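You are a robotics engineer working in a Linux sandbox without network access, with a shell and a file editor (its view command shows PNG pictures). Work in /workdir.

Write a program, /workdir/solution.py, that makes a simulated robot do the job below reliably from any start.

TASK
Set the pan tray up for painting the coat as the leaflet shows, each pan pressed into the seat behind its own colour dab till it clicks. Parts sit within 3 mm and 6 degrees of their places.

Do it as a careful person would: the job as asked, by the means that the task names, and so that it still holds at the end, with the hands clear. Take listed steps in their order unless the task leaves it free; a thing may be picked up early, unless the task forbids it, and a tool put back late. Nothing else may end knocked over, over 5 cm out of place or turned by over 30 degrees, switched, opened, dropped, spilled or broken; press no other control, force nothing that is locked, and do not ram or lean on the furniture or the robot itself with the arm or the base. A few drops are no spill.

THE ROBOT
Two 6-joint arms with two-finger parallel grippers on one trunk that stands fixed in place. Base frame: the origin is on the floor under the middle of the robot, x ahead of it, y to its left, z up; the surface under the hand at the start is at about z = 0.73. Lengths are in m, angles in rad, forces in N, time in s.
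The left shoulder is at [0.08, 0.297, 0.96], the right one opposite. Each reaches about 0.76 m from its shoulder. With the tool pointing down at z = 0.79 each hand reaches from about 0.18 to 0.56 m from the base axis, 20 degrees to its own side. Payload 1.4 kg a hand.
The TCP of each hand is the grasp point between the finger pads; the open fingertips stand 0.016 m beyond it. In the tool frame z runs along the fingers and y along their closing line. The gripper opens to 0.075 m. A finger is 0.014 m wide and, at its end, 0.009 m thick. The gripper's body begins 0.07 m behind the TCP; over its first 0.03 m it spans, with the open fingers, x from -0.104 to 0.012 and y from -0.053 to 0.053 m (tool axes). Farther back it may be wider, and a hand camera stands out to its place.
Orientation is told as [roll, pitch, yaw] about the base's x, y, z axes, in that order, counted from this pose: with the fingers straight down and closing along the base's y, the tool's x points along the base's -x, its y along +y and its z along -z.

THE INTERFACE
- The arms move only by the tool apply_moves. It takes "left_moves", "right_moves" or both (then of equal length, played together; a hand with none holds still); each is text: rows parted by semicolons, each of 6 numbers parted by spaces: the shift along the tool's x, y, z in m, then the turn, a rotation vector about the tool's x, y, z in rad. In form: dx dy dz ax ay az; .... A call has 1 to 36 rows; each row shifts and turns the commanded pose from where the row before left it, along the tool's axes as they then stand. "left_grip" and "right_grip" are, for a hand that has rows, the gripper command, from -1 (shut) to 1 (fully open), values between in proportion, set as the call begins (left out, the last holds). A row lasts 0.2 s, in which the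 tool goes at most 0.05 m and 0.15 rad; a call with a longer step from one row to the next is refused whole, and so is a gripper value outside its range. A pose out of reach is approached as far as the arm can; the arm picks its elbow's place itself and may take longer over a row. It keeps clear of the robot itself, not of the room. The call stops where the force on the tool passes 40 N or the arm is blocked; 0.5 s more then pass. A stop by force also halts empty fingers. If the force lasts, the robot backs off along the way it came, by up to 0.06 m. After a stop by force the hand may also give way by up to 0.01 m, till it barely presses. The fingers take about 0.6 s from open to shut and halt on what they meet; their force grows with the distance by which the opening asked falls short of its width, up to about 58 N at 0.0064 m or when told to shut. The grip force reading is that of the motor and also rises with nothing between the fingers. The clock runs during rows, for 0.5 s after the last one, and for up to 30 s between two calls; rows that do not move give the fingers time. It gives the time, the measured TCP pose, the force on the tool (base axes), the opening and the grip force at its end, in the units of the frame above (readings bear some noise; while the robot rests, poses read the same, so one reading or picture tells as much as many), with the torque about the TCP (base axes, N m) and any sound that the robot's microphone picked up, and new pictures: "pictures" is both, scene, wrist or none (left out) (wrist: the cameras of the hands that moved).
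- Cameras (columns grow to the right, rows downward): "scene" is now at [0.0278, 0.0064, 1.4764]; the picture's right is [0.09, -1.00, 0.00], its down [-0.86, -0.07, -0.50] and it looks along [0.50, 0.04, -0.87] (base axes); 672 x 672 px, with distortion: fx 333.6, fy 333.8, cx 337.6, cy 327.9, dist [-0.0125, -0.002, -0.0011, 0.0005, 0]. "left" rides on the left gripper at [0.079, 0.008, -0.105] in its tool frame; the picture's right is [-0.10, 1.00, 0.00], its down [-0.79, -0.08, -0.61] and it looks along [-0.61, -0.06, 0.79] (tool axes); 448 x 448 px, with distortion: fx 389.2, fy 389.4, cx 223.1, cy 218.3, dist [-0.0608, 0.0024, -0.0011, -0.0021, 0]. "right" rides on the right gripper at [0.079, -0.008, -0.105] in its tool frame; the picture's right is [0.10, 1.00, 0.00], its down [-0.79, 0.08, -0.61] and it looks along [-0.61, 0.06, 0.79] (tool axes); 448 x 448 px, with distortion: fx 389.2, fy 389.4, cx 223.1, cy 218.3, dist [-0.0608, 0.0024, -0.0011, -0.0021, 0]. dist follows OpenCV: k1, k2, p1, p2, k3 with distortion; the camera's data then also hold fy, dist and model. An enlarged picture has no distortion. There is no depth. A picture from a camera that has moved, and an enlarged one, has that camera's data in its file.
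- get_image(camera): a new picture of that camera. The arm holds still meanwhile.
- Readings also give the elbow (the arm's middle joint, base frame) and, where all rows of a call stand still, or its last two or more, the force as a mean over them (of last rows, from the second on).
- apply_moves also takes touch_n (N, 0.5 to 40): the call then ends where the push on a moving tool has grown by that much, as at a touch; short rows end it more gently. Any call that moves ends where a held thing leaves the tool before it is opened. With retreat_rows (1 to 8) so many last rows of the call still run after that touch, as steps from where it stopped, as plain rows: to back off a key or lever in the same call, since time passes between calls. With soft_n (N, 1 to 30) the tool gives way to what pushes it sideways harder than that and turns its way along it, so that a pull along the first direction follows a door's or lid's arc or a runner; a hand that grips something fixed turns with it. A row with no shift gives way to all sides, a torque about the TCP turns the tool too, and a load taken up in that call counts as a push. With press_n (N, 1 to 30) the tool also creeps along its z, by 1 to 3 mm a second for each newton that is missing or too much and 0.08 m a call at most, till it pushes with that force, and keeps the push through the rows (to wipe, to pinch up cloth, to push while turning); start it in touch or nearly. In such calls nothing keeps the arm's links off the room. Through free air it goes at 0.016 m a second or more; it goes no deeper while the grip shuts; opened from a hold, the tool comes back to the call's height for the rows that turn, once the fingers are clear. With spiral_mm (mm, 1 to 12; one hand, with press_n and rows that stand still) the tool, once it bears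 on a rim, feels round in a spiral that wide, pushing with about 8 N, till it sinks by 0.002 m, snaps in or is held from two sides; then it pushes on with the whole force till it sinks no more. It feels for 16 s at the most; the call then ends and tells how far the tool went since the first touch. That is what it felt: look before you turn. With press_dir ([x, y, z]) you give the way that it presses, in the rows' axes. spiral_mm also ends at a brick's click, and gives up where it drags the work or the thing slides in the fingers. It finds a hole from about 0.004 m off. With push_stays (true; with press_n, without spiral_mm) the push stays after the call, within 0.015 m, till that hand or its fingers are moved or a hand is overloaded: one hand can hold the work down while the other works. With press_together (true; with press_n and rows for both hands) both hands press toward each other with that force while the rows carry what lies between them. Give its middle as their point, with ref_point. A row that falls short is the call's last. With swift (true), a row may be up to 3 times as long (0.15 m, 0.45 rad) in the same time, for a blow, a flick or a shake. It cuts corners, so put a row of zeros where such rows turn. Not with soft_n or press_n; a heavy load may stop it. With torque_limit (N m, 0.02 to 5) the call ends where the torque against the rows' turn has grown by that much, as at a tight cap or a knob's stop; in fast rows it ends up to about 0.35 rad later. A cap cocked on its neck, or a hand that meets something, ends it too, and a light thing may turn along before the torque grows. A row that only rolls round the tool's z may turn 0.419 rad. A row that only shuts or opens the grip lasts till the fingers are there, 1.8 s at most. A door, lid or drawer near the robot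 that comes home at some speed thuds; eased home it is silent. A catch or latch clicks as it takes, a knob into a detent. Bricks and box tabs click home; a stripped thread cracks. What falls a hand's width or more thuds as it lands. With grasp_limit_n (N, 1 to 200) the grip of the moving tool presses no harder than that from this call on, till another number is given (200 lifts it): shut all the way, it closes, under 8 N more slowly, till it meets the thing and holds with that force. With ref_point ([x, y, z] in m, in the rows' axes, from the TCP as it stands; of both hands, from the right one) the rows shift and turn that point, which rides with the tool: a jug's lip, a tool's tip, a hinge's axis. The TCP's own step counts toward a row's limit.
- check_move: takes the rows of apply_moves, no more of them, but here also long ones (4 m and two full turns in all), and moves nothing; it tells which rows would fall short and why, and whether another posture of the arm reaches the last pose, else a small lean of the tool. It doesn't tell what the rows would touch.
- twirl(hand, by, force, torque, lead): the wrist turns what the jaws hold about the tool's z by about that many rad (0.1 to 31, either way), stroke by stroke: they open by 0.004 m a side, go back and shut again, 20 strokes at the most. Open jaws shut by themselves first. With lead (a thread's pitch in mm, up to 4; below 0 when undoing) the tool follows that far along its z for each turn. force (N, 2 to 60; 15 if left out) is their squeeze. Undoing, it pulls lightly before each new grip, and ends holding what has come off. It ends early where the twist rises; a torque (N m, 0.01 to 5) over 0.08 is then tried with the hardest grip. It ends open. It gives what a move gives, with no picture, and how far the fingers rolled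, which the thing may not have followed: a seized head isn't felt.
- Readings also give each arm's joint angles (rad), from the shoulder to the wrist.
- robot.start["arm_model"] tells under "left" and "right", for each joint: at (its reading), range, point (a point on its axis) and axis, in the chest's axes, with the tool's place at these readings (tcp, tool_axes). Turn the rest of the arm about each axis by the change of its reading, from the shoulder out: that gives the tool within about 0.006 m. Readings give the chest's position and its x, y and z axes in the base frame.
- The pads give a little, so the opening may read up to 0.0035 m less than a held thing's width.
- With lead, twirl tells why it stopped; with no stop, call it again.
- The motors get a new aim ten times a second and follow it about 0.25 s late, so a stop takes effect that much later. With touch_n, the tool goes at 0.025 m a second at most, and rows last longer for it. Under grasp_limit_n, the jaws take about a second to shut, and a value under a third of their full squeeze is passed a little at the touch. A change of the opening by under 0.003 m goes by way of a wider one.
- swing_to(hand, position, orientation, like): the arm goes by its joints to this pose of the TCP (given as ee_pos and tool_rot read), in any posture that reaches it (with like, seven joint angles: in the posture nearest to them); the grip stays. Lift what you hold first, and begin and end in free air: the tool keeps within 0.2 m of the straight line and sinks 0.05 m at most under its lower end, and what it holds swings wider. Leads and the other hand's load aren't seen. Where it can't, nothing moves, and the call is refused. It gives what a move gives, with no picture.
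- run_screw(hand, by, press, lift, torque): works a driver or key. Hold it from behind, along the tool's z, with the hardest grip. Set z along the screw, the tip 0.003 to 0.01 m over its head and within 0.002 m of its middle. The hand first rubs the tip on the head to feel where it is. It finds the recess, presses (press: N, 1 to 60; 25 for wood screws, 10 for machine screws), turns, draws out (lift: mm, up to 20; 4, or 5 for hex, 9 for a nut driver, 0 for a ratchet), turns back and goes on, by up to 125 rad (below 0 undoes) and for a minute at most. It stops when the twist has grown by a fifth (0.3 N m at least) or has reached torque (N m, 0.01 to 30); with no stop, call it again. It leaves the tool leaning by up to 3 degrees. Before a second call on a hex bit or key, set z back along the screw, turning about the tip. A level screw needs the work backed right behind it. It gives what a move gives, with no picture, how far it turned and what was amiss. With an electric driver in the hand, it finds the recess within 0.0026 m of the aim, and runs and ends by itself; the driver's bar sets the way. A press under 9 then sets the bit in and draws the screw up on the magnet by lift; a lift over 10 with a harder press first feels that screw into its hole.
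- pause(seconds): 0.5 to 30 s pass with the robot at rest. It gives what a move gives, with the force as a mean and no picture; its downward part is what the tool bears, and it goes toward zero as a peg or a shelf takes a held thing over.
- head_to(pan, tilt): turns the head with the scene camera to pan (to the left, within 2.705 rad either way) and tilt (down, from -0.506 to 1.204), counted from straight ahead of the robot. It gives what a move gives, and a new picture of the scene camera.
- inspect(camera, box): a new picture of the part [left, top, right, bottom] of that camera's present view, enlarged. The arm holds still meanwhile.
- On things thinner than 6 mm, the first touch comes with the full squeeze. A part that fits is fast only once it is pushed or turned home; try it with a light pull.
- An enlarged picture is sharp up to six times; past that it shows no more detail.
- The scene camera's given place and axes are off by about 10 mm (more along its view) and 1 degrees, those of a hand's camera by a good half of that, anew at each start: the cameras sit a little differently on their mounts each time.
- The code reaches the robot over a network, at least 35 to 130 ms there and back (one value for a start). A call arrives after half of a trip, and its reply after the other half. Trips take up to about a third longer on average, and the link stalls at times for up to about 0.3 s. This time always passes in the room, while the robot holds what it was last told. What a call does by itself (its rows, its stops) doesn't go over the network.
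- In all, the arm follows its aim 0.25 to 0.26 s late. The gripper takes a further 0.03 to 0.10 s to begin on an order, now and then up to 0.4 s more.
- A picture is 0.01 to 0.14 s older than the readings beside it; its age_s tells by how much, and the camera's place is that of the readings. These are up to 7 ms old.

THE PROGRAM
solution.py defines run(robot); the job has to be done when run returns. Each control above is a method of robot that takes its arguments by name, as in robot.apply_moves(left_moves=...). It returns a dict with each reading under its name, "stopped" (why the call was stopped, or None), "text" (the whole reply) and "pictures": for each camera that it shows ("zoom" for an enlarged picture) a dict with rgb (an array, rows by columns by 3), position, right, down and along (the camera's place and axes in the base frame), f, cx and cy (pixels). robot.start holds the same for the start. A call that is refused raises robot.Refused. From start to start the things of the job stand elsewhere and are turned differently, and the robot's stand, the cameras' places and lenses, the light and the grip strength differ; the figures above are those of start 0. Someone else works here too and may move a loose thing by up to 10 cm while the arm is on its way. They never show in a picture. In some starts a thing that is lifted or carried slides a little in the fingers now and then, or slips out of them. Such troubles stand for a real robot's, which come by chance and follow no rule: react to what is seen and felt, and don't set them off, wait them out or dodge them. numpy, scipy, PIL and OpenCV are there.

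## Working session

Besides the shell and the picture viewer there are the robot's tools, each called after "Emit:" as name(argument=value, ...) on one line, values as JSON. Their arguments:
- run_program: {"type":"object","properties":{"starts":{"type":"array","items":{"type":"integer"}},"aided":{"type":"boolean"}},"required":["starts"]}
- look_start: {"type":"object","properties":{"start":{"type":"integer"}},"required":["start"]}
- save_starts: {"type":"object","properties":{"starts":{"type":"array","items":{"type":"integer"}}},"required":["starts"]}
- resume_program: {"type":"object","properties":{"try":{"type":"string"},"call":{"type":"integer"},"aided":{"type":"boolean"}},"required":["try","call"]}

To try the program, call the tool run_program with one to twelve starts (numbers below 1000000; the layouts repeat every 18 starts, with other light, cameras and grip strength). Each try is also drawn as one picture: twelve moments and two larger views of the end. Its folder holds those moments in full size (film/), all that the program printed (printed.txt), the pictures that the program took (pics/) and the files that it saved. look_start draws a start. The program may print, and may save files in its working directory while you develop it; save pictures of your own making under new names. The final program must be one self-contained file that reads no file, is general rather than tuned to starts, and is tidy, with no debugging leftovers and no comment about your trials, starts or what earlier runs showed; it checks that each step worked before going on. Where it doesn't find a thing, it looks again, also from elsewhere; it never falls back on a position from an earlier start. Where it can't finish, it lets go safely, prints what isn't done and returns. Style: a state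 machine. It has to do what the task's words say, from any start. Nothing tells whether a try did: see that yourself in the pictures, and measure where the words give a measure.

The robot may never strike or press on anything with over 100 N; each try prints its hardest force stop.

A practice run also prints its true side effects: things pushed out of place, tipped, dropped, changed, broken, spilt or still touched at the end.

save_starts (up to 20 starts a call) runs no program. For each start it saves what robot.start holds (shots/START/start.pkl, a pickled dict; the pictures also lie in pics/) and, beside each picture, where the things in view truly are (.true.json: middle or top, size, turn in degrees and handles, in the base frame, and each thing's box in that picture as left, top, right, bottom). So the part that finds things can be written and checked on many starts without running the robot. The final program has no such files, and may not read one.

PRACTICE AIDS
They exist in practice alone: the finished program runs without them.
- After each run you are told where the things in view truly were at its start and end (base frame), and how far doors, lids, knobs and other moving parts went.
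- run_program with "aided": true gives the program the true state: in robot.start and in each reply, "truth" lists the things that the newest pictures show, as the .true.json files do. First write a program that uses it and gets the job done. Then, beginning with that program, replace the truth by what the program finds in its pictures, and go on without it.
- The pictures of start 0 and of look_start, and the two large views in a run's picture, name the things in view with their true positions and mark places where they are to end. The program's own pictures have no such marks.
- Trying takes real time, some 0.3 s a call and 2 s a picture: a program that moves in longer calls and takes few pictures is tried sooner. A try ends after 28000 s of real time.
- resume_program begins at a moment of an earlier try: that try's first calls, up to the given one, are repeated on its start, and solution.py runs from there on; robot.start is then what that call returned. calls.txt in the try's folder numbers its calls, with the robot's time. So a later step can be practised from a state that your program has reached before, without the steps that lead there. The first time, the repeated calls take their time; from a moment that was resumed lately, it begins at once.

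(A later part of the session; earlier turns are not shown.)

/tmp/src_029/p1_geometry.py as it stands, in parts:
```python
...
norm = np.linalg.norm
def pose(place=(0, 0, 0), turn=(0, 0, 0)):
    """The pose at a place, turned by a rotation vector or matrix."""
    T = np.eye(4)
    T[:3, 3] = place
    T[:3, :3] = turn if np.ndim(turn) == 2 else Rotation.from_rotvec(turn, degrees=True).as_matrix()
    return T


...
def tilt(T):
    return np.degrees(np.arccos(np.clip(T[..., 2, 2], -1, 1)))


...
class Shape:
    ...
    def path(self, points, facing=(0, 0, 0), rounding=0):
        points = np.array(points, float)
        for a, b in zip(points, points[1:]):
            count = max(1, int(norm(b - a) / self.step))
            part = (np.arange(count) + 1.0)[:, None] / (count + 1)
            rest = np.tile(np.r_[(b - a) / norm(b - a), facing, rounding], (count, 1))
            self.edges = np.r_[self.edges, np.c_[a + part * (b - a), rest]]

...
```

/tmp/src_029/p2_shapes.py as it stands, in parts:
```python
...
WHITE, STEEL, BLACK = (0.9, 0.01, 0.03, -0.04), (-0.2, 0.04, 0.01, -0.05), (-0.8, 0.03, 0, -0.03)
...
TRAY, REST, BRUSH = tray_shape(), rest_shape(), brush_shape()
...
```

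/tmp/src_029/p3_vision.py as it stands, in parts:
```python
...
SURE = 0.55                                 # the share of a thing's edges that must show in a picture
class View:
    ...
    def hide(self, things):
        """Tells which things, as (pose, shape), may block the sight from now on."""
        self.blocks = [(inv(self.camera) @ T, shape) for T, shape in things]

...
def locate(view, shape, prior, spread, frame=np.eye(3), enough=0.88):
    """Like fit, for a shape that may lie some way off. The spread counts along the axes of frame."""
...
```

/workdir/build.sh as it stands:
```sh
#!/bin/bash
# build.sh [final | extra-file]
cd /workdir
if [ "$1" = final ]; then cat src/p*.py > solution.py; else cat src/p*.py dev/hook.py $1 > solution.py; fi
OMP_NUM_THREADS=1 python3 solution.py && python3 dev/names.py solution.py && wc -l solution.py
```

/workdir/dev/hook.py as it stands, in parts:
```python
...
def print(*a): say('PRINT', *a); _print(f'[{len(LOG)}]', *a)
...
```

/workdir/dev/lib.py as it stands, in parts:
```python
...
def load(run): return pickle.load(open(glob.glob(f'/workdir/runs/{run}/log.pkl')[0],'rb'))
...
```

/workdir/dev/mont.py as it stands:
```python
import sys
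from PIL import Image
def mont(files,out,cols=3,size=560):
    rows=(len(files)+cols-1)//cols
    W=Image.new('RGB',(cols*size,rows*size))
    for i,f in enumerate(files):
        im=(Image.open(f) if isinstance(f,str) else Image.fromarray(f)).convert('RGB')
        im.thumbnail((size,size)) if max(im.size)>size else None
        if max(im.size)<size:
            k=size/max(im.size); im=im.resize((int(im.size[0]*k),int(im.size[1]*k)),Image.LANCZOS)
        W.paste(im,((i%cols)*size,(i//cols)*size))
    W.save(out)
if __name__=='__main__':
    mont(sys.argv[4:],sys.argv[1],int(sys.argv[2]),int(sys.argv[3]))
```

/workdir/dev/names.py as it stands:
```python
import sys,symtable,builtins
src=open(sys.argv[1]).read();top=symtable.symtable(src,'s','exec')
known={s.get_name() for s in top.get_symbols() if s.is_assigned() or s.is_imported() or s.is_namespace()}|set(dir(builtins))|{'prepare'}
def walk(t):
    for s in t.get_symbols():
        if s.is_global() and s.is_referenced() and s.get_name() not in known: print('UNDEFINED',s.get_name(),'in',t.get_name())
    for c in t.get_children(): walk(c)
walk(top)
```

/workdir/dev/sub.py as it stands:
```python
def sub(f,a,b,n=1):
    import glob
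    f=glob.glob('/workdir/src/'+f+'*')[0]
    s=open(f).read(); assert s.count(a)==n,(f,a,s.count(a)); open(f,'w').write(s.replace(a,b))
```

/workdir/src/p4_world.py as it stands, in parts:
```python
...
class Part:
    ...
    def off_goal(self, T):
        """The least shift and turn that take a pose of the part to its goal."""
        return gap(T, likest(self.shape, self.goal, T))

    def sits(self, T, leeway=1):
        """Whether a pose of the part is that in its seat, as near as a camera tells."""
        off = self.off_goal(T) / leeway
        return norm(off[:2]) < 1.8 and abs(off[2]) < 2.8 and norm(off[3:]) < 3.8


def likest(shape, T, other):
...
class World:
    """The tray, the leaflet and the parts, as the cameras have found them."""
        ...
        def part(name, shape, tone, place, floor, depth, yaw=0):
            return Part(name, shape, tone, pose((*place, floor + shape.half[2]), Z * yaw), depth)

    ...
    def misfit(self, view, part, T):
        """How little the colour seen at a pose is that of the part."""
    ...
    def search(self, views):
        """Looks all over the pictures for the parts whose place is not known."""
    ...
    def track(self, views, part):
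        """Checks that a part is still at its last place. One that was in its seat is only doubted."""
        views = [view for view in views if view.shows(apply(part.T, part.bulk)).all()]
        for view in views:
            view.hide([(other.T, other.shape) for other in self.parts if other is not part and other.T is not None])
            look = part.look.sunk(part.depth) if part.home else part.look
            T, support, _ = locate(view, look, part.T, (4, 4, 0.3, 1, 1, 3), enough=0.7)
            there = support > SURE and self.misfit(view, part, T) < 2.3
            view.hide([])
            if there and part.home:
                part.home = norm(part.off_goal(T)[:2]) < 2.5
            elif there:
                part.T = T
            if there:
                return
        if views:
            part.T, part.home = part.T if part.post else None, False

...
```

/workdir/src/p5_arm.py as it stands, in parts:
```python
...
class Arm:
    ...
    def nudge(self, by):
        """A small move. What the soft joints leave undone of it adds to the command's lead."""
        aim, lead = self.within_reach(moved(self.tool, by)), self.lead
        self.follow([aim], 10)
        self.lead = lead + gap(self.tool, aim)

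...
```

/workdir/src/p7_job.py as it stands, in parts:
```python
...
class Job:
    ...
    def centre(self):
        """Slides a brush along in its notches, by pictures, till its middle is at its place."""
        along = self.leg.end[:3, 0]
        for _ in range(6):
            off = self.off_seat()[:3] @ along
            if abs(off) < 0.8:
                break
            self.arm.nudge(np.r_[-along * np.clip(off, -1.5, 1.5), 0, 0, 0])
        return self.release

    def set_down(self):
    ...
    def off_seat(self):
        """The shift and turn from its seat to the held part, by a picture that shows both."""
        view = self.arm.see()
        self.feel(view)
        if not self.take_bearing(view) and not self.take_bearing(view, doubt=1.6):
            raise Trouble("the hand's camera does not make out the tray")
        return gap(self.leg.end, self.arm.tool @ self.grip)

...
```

```bash
cd /workdir/dev; cat data.py lib.py | head -120; python3 - <<'EOF'
import glob,pickle
for d in sorted(glob.glob('/workdir/runs/03[0-8]*'))[:10]+sorted(glob.glob('/workdir/runs/03[78]*')):
    try:
        D=pickle.load(open(d+'/log.pkl','rb'))
    except Exception as e: print(d,e); continue
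    t=[r['truth'] for n,a,r in D['log'] if r.get('truth')]
    print(d,len(D['log']),len(t), str(t[-1])[:400] if t else '')
EOF
```

```text
from lib import *
_c={}
def loadc(run):
    if run not in _c: _c[run]=load(run)
    return _c[run]
def worldof(D,s):
    w=World(D['tray'],D['leaflet'],D['tones'][:10])
    for p,T,h in zip(w.parts,s['Ts'],s['homes']): p.T=T;p.home=h
    return w
def cases(pattern,name):
    "yields (run, snap before, snap after, view factory, world)"
    for d in sorted(glob.glob('/workdir/runs/'+pattern)):
        run=d.split('/')[-1]
        try: D=loadc(run)
        except Exception: continue
        S=D['snap']
        for i,s in enumerate(S):
            if s['name']=='in '+name:
                a=next(t for t in S[i:] if t['name']==name)
                yield run,s,a,D
def viewof(run,s,a,D,but=None,tool=None,held=True):
    w=worldof(D,s);tool=s['tool'] if tool is None else tool
    v=runview(run,a['pic'],tool@a['mount'],D)
    th=[(tool,hand_shape(s['width']))]+[(p.T,p.shape) for i,p in enumerate(w.parts) if p.T is not None and i!=but]
    if s['grip'] is not None and but!=s['part']: th.append((tool@s['grip'],w.parts[s['part']].shape))
    v.hide(th);take_light(v,w.mat)
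    return v,w
import glob,pickle,json,sys,time
for _f in sorted(glob.glob('/workdir/src/p[0-9]*.py')): exec(compile(open(_f).read(),_f,'exec'))
sys.path.insert(0,'/workdir/dev')
from mont import mont
np.set_printoptions(suppress=True,linewidth=200,precision=2)
def load(run): return pickle.load(open(glob.glob(f'/workdir/runs/{run}/log.pkl')[0],'rb'))
def draw(view,items,k=2,gamma=0.7,crop=None):
    im=cv2.resize(np.uint8(255*(view.rgb/255.)**gamma),None,fx=k,fy=k,interpolation=cv2.INTER_CUBIC)
    cols=[(255,0,0),(0,200,0),(0,120,255),(255,0,255),(255,160,0)]
    for j,(shape,T) in enumerate(items):
        for u,w in view.outline(shape,T)[1]:
            cv2.circle(im,(int(((u+.5)*k-.5)*16),int(((w+.5)*k-.5)*16)),18,cols[j%5],-1,cv2.LINE_AA,4)
    if crop is not None:
        u,w=(np.array(crop[:2])*k).astype(int);r=int(crop[2]*k)
        im=cv2.copyMakeBorder(im,r,r,r,r,0)[max(w,0):max(w,0)+2*r,max(u,0):max(u,0)+2*r]
    return im
def ortho(view,T,ext,res=0.1,grid=5,gamma=0.6):
    "picture rectified onto the plane z=0 of pose T"
    A,B=np.meshgrid(np.arange(ext[0],ext[1],res),np.arange(ext[2],ext[3],res))
    im=view.sample(view.project(apply(T,np.stack([A,B,0*A],-1).reshape(-1,3))).reshape(*A.shape,2),view.rgb)
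    im=np.uint8(255*(im/255.)**gamma).copy();o=im.copy()
    for x in np.arange(np.ceil(ext[0]/grid)*grid,ext[1],grid): cv2.line(o,(int(round((x-ext[0])/res)),0),(int(round((x-ext[0])/res)),9999),(255,0,0) if x==0 else (0,200,255),1)
    for x in np.arange(np.ceil(ext[2]/grid)*grid,ext[3],grid): cv2.line(o,(0,int(round((x-ext[2])/res))),(9999,int(round((x-ext[2])/res))),(255,0,0) if x==0 else (0,200,255),1)
    return cv2.addWeighted(im,.55,o,.45,0)
def stack(ims,out):
    w=max(i.shape[1] for i in ims)
    cv2.imwrite(out,np.vstack([cv2.copyMakeBorder(i,0,4,0,w-i.shape[1],0) for i in ims])[...,::-1])
def runview(run,call,camera=None,D=None):
    D=D or load(run);r=D['log'][call-1][2];name=list(r['pictures'])[0];p=dict(r['pictures'][name])
    k=sum(len(l[2]['pictures']) for l in D['log'][:call-1])
    f=sorted((f for f in glob.glob(f'/workdir/runs/{run}/pics/*.png') if '/000_' not in f),key=lambda f:int(f.split('/')[-1].split('_')[0]))[k];p['rgb']=cv2.imread(f)[...,::-1].copy()
    return View(p,camera)
/workdir/runs/030_start129 [Errno 2] No such file or directory: '/workdir/runs/030_start129/log.pkl'
/workdir/runs/031_start129 [Errno 2] No such file or directory: '/workdir/runs/031_start129/log.pkl'
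/workdir/runs/032_start132 [Errno 2] No such file or directory: '/workdir/runs/032_start132/log.pkl'
/workdir/runs/033_start132 [Errno 2] No such file or directory: '/workdir/runs/033_start132/log.pkl'
/workdir/runs/034_start7 39 39 [{'name': 'steel dipper', 'centre': [0.498, -0.337, 0.749], 'size': [0.039, 0.038, 0.03], 'yaw': -67.0, 'tilt': 15, 'foot_top_z': [0.728, 0.77]}, {'name': 'steel dipper', 'centre': [0.493, -0.221, 0.753], 'size': [0.039, 0.038, 0.03], 'yaw': 47.0, 'tilt': 0, 'foot_top_z': [0.738, 0.768]}, {'name': 'mixing dish', 'centre': [0.399, -0.184, 0.747], 'size': [0.052, 0.052, 0.018], 'yaw': 64.0, 'tilt': 
/workdir/runs/035_start7 104 104 [{'name': 'steel dipper', 'centre': [0.498, -0.337, 0.749], 'size': [0.039, 0.038, 0.03], 'yaw': -67.0, 'tilt': 15, 'foot_top_z': [0.728, 0.77]}, {'name': 'steel dipper', 'centre': [0.493, -0.221, 0.753], 'size': [0.039, 0.038, 0.03], 'yaw': 47.0, 'tilt': 0, 'foot_top_z': [0.738, 0.768]}, {'name': 'mixing dish', 'centre': [0.399, -0.184, 0.747], 'size': [0.052, 0.052, 0.018], 'yaw': 64.0, 'tilt': 
/workdir/runs/036_start136 727 0 
/workdir/runs/036_start137 683 0 
/workdir/runs/036_start138 496 0 
/workdir/runs/036_start139 787 0 
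/workdir/runs/037_start7 425 425 [{'name': 'steel dipper', 'centre': [0.498, -0.337, 0.749], 'size': [0.039, 0.038, 0.03], 'yaw': -67.0, 'tilt': 15, 'foot_top_z': [0.728, 0.77]}, {'name': 'steel dipper', 'centre': [0.493, -0.221, 0.753], 'size': [0.039, 0.038, 0.03], 'yaw': 47.0, 'tilt': 0, 'foot_top_z': [0.738, 0.768]}, {'name': 'mixing dish', 'centre': [0.399, -0.184, 0.747], 'size': [0.052, 0.052, 0.018], 'yaw': 64.0, 'tilt': 
/workdir/runs/038_start7 609 609 [{'name': 'steel dipper', 'centre': [0.498, -0.337, 0.749], 'size': [0.039, 0.038, 0.03], 'yaw': -67.0, 'tilt': 15, 'foot_top_z': [0.728, 0.77]}, {'name': 'steel dipper', 'centre': [0.493, -0.221, 0.753], 'size': [0.039, 0.038, 0.03], 'yaw': 47.0, 'tilt': 0, 'foot_top_z': [0.738, 0.768]}, {'name': 'mixing dish', 'centre': [0.399, -0.184, 0.747], 'size': [0.052, 0.052, 0.018], 'yaw': 64.0, 'tilt': 
```

```bash
cd /workdir; for d in runs/036_*; do echo -n "${d: -3}: "; awk '/== (blue|yellow) brush/{b=$4} /== (pan|back|front|mix|brush)/{b=""} b!="" && /check/{sub(/.*off /,""); printf "%s %s | ", b, $0}' $d/trace.txt | sed 's/home //g; s/  */ /g'; echo; done
```

```text
136: blue [-0.6 0.4 -0. -0. -0. 0.3] True | yellow [-0.2 0.2 -0. -0. -0. -0.5] True | 
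137: blue [ 0.5 -1. -0. -0. -0. -0.2] True | yellow [0.1 2.3 0. 0. 0. 0.3] False | yellow [ 0.3 -0.6 -0. -0. -0. -0.8] True | 
138: blue [-0. 0.4 -0. -0. -0. 0.2] True | yellow [ 0.7 0.5 -0. -0. -0. 0. ] True | 
139: blue [ 0.1 0.2 -0. 0. -0. 0.1] True | yellow [ 0.2 0.1 -0. -0. 0. 0.3] True | 
140: blue [-0.2 0.2 -0. 0. 0. -0.2] True | yellow [0.4 1.8 0. 0. 0. 0.2] False | yellow [-0. -0.4 -0. -0. -0. -0.3] True | 
141: blue [ 0.5 0.4 -0. 0. 0. -0. ] True | yellow [-0.3 0.4 -0. 0. 0. -0.2] True | 
142: blue [ 0.1 1.2 -0. 0. 0. -0. ] True | yellow [ 0.3 1.5 0. 0. 0. -0. ] True | 
143: blue [-0.3 1.1 -0. 0. 0. -0. ] True | yellow [0.4 0.9 0. 0. 0. 0.2] True | 
144: blue [-0.5 0.7 -0. -0. 0. 0. ] True | yellow [ 0.6 1.7 -0. -0. 0. -0.1] True | 
145: blue [ 0.2 2.7 -0. 0. 0. 0.3] False | blue [-0.2 -0.3 -0. 0. 0. -0.1] True | yellow [ 0.5 0.2 -0. -0. -0. -0.1] True | 
146: blue [ 0.7 1.1 -0. 0. -0. -0.3] True | yellow [ 0.8 4.4 -0. -0. 0. -0.3] False | yellow [ 0.2 -0.1 0. -0. 0. 0. ] True | 
147: blue [ 0.3 0.9 -0. 0. 0. 0.2] True | yellow [ 0.1 1.4 -0. 0. 0. 0.2] True | yellow [ 0.3 1.7 0. 0. 0. -0.2] True | 
```

```bash
cd /workdir; python3 - <<'EOF'
import glob,re
for d in sorted(glob.glob('runs/036_*'))+sorted(glob.glob('runs/029_*')):
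    L=open(d+'/trace.txt').read().split('\n'); cur=None
    for l in L:
        if '==' in l:
            cur=None
            m=re.search(r'== (blue|yellow) brush.*: (\w+) .*lean (\S+)',l)
            if m: cur=[d[-3:],m[1][0],m[2][0],m[3]]; offs=[];leads=[];st=0
        elif cur:
            if 'sink' in l: st=len(offs)
            m=re.search(r'bearing.*off \[(.*?)\] lead \[(.*?)\]',l)
            if m: offs.append(float(m[1].split()[1])); leads.append(float(m[2].split()[1]))
            m=re.search(r'check \S+ off \[(.*?)\]',l)
            if m and offs: print(*cur,'pre',offs[st-1],'post',offs[st:],'lead',leads[-1],'check',m[1].split()[1]); cur=None
EOF
```

```text
136 b r 1,10 pre -0.2 post [0.8, 1.0, 1.0, 1.0, 0.9, 0.8, 0.7] lead -4.8 check 0.4
136 y r 1,10 pre -0.6 post [0.2, 0.3] lead -1.1 check 0.2
137 b r 9,22 pre 0.3 post [0.2, 0.5] lead -1.0 check -1.
137 y r 9,22 pre -0.3 post [1.6, 1.6, 1.5, 1.6, 1.5, 1.4, 1.2] lead -6.5 check 2.3
137 y l 0,0 pre -0.4 post [0.5, -1.8, -1.5, -1.3, -1.2, -1.1, -0.9] lead 5.2 check -0.6
138 b r 20,0 pre -0.8 post [1.2, 1.1, 1.1, 1.0, 0.8] lead -3.3 check 0.4
138 y r 1,0 pre 0.6 post [-0.1, 2.6, 0.5] lead -3.0 check 0.5
139 b r 9,10 pre 1.0 post [0.4, 0.3] lead -1.0 check 0.2
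139 y r 9,10 pre -0.9 post [1.1, 1.2, 1.2, 1.2, 1.1, 0.8, 0.5] lead -5.0 check 0.1
140 b r 9,14 pre -0.7 post [0.5, 0.4] lead 0.7 check 0.2
140 y r 9,14 pre -0.1 post [0.9, 0.9, 0.9, 0.9, 0.7] lead -2.6 check 1.8
140 y l 0,0 pre -0.8 post [-1.0, -1.0, -1.0, -1.0, -0.8, -0.7] lead 3.9 check -0.4
141 b r 9,22 pre -0.7 post [0.6, 0.7] lead 1.3 check 0.4
141 y r 9,14 pre -1.8 post [0.6, 0.8] lead 1.9 check 0.4
142 b r 1,0 pre -1.2 post [0.9, 0.9, 0.9, 0.8, 0.8] lead -2.9 check 1.2
142 y r 1,0 pre -0.1 post [0.4, 0.5] lead -1.5 check 1.5
143 b r 0,0 pre -1.6 post [0.8, 0.9, 1.0, 1.1, 1.0, 1.0, 0.8] lead -3.5 check 1.1
143 y r 1,0 pre -1.5 post [0.7, 0.7] lead -0.4 check 0.9
144 b r 0,10 pre -1.0 post [0.6, 0.8, 0.9, 0.9, 1.0, 0.7] lead -2.8 check 0.7
144 y r 1,10 pre -0.5 post [0.3, 0.4] lead 0.7 check 1.7
145 b r 10,22 pre -0.0 post [2.1, 2.6, 2.6, 2.7, 2.7, 2.6, 2.5] lead -7.4 check 2.7
145 b l 10,10 pre -0.8 post [-0.3, -0.6] lead 1.4 check -0.3
145 y r 9,14 pre 0.7 post [1.4, 1.3, 1.4, 1.2, 1.1, 0.7] lead -4.4 check 0.2
146 b l 15,10 pre 0.6 post [0.5, 0.5] lead -0.0 check 1.1
146 y l 23,10 pre 0.0 post [0.1, 0.1] lead 0.3 check 4.4
146 y l 0,0 pre -0.6 post [-0.3, -0.5] lead 1.0 check -0.1
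147 b r 20,28 pre -0.7 post [1.7, 2.0, 2.1, 2.1, 2.1, 2.0, 1.8] lead -7.4 check 0.9
147 y r 9,22 pre -1.0 post [1.4, 1.9, 2.1, 2.0, 1.9, 1.7, 1.5] lead -6.6 check 1.4
124 b r 1,0 pre -0.2 post [1.0, 0.9, 0.9, 0.9, 0.9, 0.9, 0.8] lead -4.3 check 1.2
124 y r 1,0 pre -1.4 post [0.9, 1.0, 1.1, 1.1, 1.0, 1.0, 0.9] lead -5.1 check 1.7
125 b r 0,0 pre -1.7 post [0.7, 0.8] lead 0.6 check 1.5
125 y r 1,0 pre -0.2 post [-0.5, -0.5] lead 0.9 check -0.4
126 b r 1,10 pre -1.7 post [0.7, 1.4, 1.4, 1.5, 1.1, 1.0, 0.8] lead -4.6 check 0.5
126 y r 1,10 pre -1.1 post [-0.6, -0.6] lead 1.6 check 0.4
127 b r 9,22 pre 1.7 post [0.2, 0.2] lead -0.2 check 1.
127 y r 10,14 pre 0.1 post [1.0, 0.7] lead 0.3 check 1.3
128 b l 15,10 pre -0.1 post [0.2, 0.3] lead 0.6 check 1.2
128 y l 23,10 pre -0.2 post [0.0, -0.0] lead 1.3 check 1.9
128 y l 0,0 pre 1.7 post [0.4, 0.4] lead 0.1 check 0.3
129 b r 19,28 pre -0.2 post [1.0, 1.1, 1.0, 1.0, 0.9, 0.9, 0.8] lead -3.1 check -0.2
129 y r 9,22 pre -1.0 post [0.2, 0.5] lead 0.8 check 0.6
130 b r 1,20 pre -0.5 post [0.0, -0.0] lead -0.7 check 0.5
130 y r 9,14 pre 1.1 post [0.1, 0.1] lead 0.1 check 0.4
131 b l 29,20 pre -0.3 post [0.1, 0.8, 0.9, 0.8, 0.2] lead -1.1 check 1.
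131 y r 19,28 pre 0.8 post [-0.2, 0.1] lead -0.6 check 1.1
132 b r 9,22 pre -0.9 post [0.1, 0.4] lead -0.2 check -0.
132 y r 9,22 pre -1.1 post [0.8, 0.8, 0.8] lead -0.9 check 1.4
133 b r 0,0 pre -1.5 post [-0.0, 0.1] lead 0.8 check 0.1
133 y r 1,0 pre -1.7 post [0.4, 0.8] lead -0.3 check 1.3
134 b r 0,0 pre 0.2 post [1.3, 1.3, 1.4, 1.3, 1.3, 0.8] lead -4.9 check -0.4
134 y r 1,0 pre -0.4 post [-0.2, -0.3] lead -0.3 check -0.3
135 b r 9,14 pre -1.6 post [0.8, 0.9, 1.0, 0.9, 0.9, 0.8, 0.8] lead -4.3 check 0.8
135 y r 9,14 pre -0.6 post [0.9, 0.9, 0.9, 1.0, 0.8, 0.8, 0.7] lead -3.4 check 0.9
```

```bash
cd /workdir/dev; python3 - <<'EOF'
from sub import sub
sub('p4','''            T, support, _ = locate(view, look, part.T, (4, 4, 0.3, 1, 1, 3), enough=0.7)
            there = support > SURE and self.misfit(view, part, T) < 2.3
            view.hide([])
            if there and part.home:
                part.home = norm(part.off_goal(T)[:2]) < 2.5
''','''            if part.home and part.shape.round:      # it may have been tipped in its ring
                T, support, _ = locate(view, look, part.T, (1.5, 1.5, 1.5, 6, 6, 3))
            else:
                T, support, _ = locate(view, look, part.T, (4, 4, 0.3, 1, 1, 3), enough=0.7)
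            there = support > SURE and self.misfit(view, part, T) < 2.3
            view.hide([])
            if there and part.home:
                part.home = norm(part.off_goal(T)[:2]) < 2.5 and tilt(T) < 4.5
''')
sub('p4','''        off = self.off_goal(T) / leeway
        return norm(off[:2]) < 1.8 and abs(off[2]) < 2.8 and norm(off[3:]) < 3.8
''','''        off = self.off_goal(T) / leeway
        across = 1.4 if self.shape is BRUSH and self.tries < 3 else 1.8     # nothing holds a brush endwise
        return norm(off[:2]) < across and abs(off[2]) < 2.8 and norm(off[3:]) < 3.8
''')
sub('p7','''        along = self.leg.end[:3, 0]
        for _ in range(6):
            off = self.off_seat()[:3] @ along
            if abs(off) < 0.8:
                break
            self.arm.nudge(np.r_[-along * np.clip(off, -1.5, 1.5), 0, 0, 0])
        return self.release
''','''        arm, along = self.arm, self.leg.end[:3, 0]
        for _ in range(10):
            off = self.off_seat()[:3] @ along
            if abs(off) < 0.5 or arm.lead[:3] @ along * np.sign(off) < -12:
                break
            arm.nudge(np.r_[-along * np.clip(2 * off, -2, 2), 0, 0, 0] - np.r_[Z * (arm.lead[2] + 1) / 2, 0, 0, 0])
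        return self.release
''')
EOF
grep -n "tilt(T) < 4.5" ../src/p4*; python3 - <<'EOF'
import sys; sys.path.insert(0,'/workdir/dev')
from lib import *
# brush pose after likest: is tilt() small for a seated brush?
w=World(pose((450,30,738)),pose((700,0,730)),[WHITE]*10)
for p in w.parts[10:]: print(p.name,tilt(p.goal))
EOF
```

```text
248:                part.home = norm(part.off_goal(T)[:2]) < 2.5 and tilt(T) < 4.5
back dipper 0.0
front dipper 0.0
mixing dish 0.0
brush rest 0.0
blue brush 0.0
yellow brush 0.0
```

```bash
cd /workdir/dev; python3 - <<'EOF'
from sub import sub
sub('p7','''            arm.nudge(np.r_[-along * np.clip(2 * off, -2, 2), 0, 0, 0] - np.r_[Z * (arm.lead[2] + 1) / 2, 0, 0, 0])
''','''            lighter = -Z * (arm.lead[2] + 1) / 2
            arm.nudge(np.r_[lighter - along * np.clip(2 * off, -2, 2), 0, 0, 0])
''')
EOF
cd ..; ./build.sh
```

```text
1988 solution.py
```

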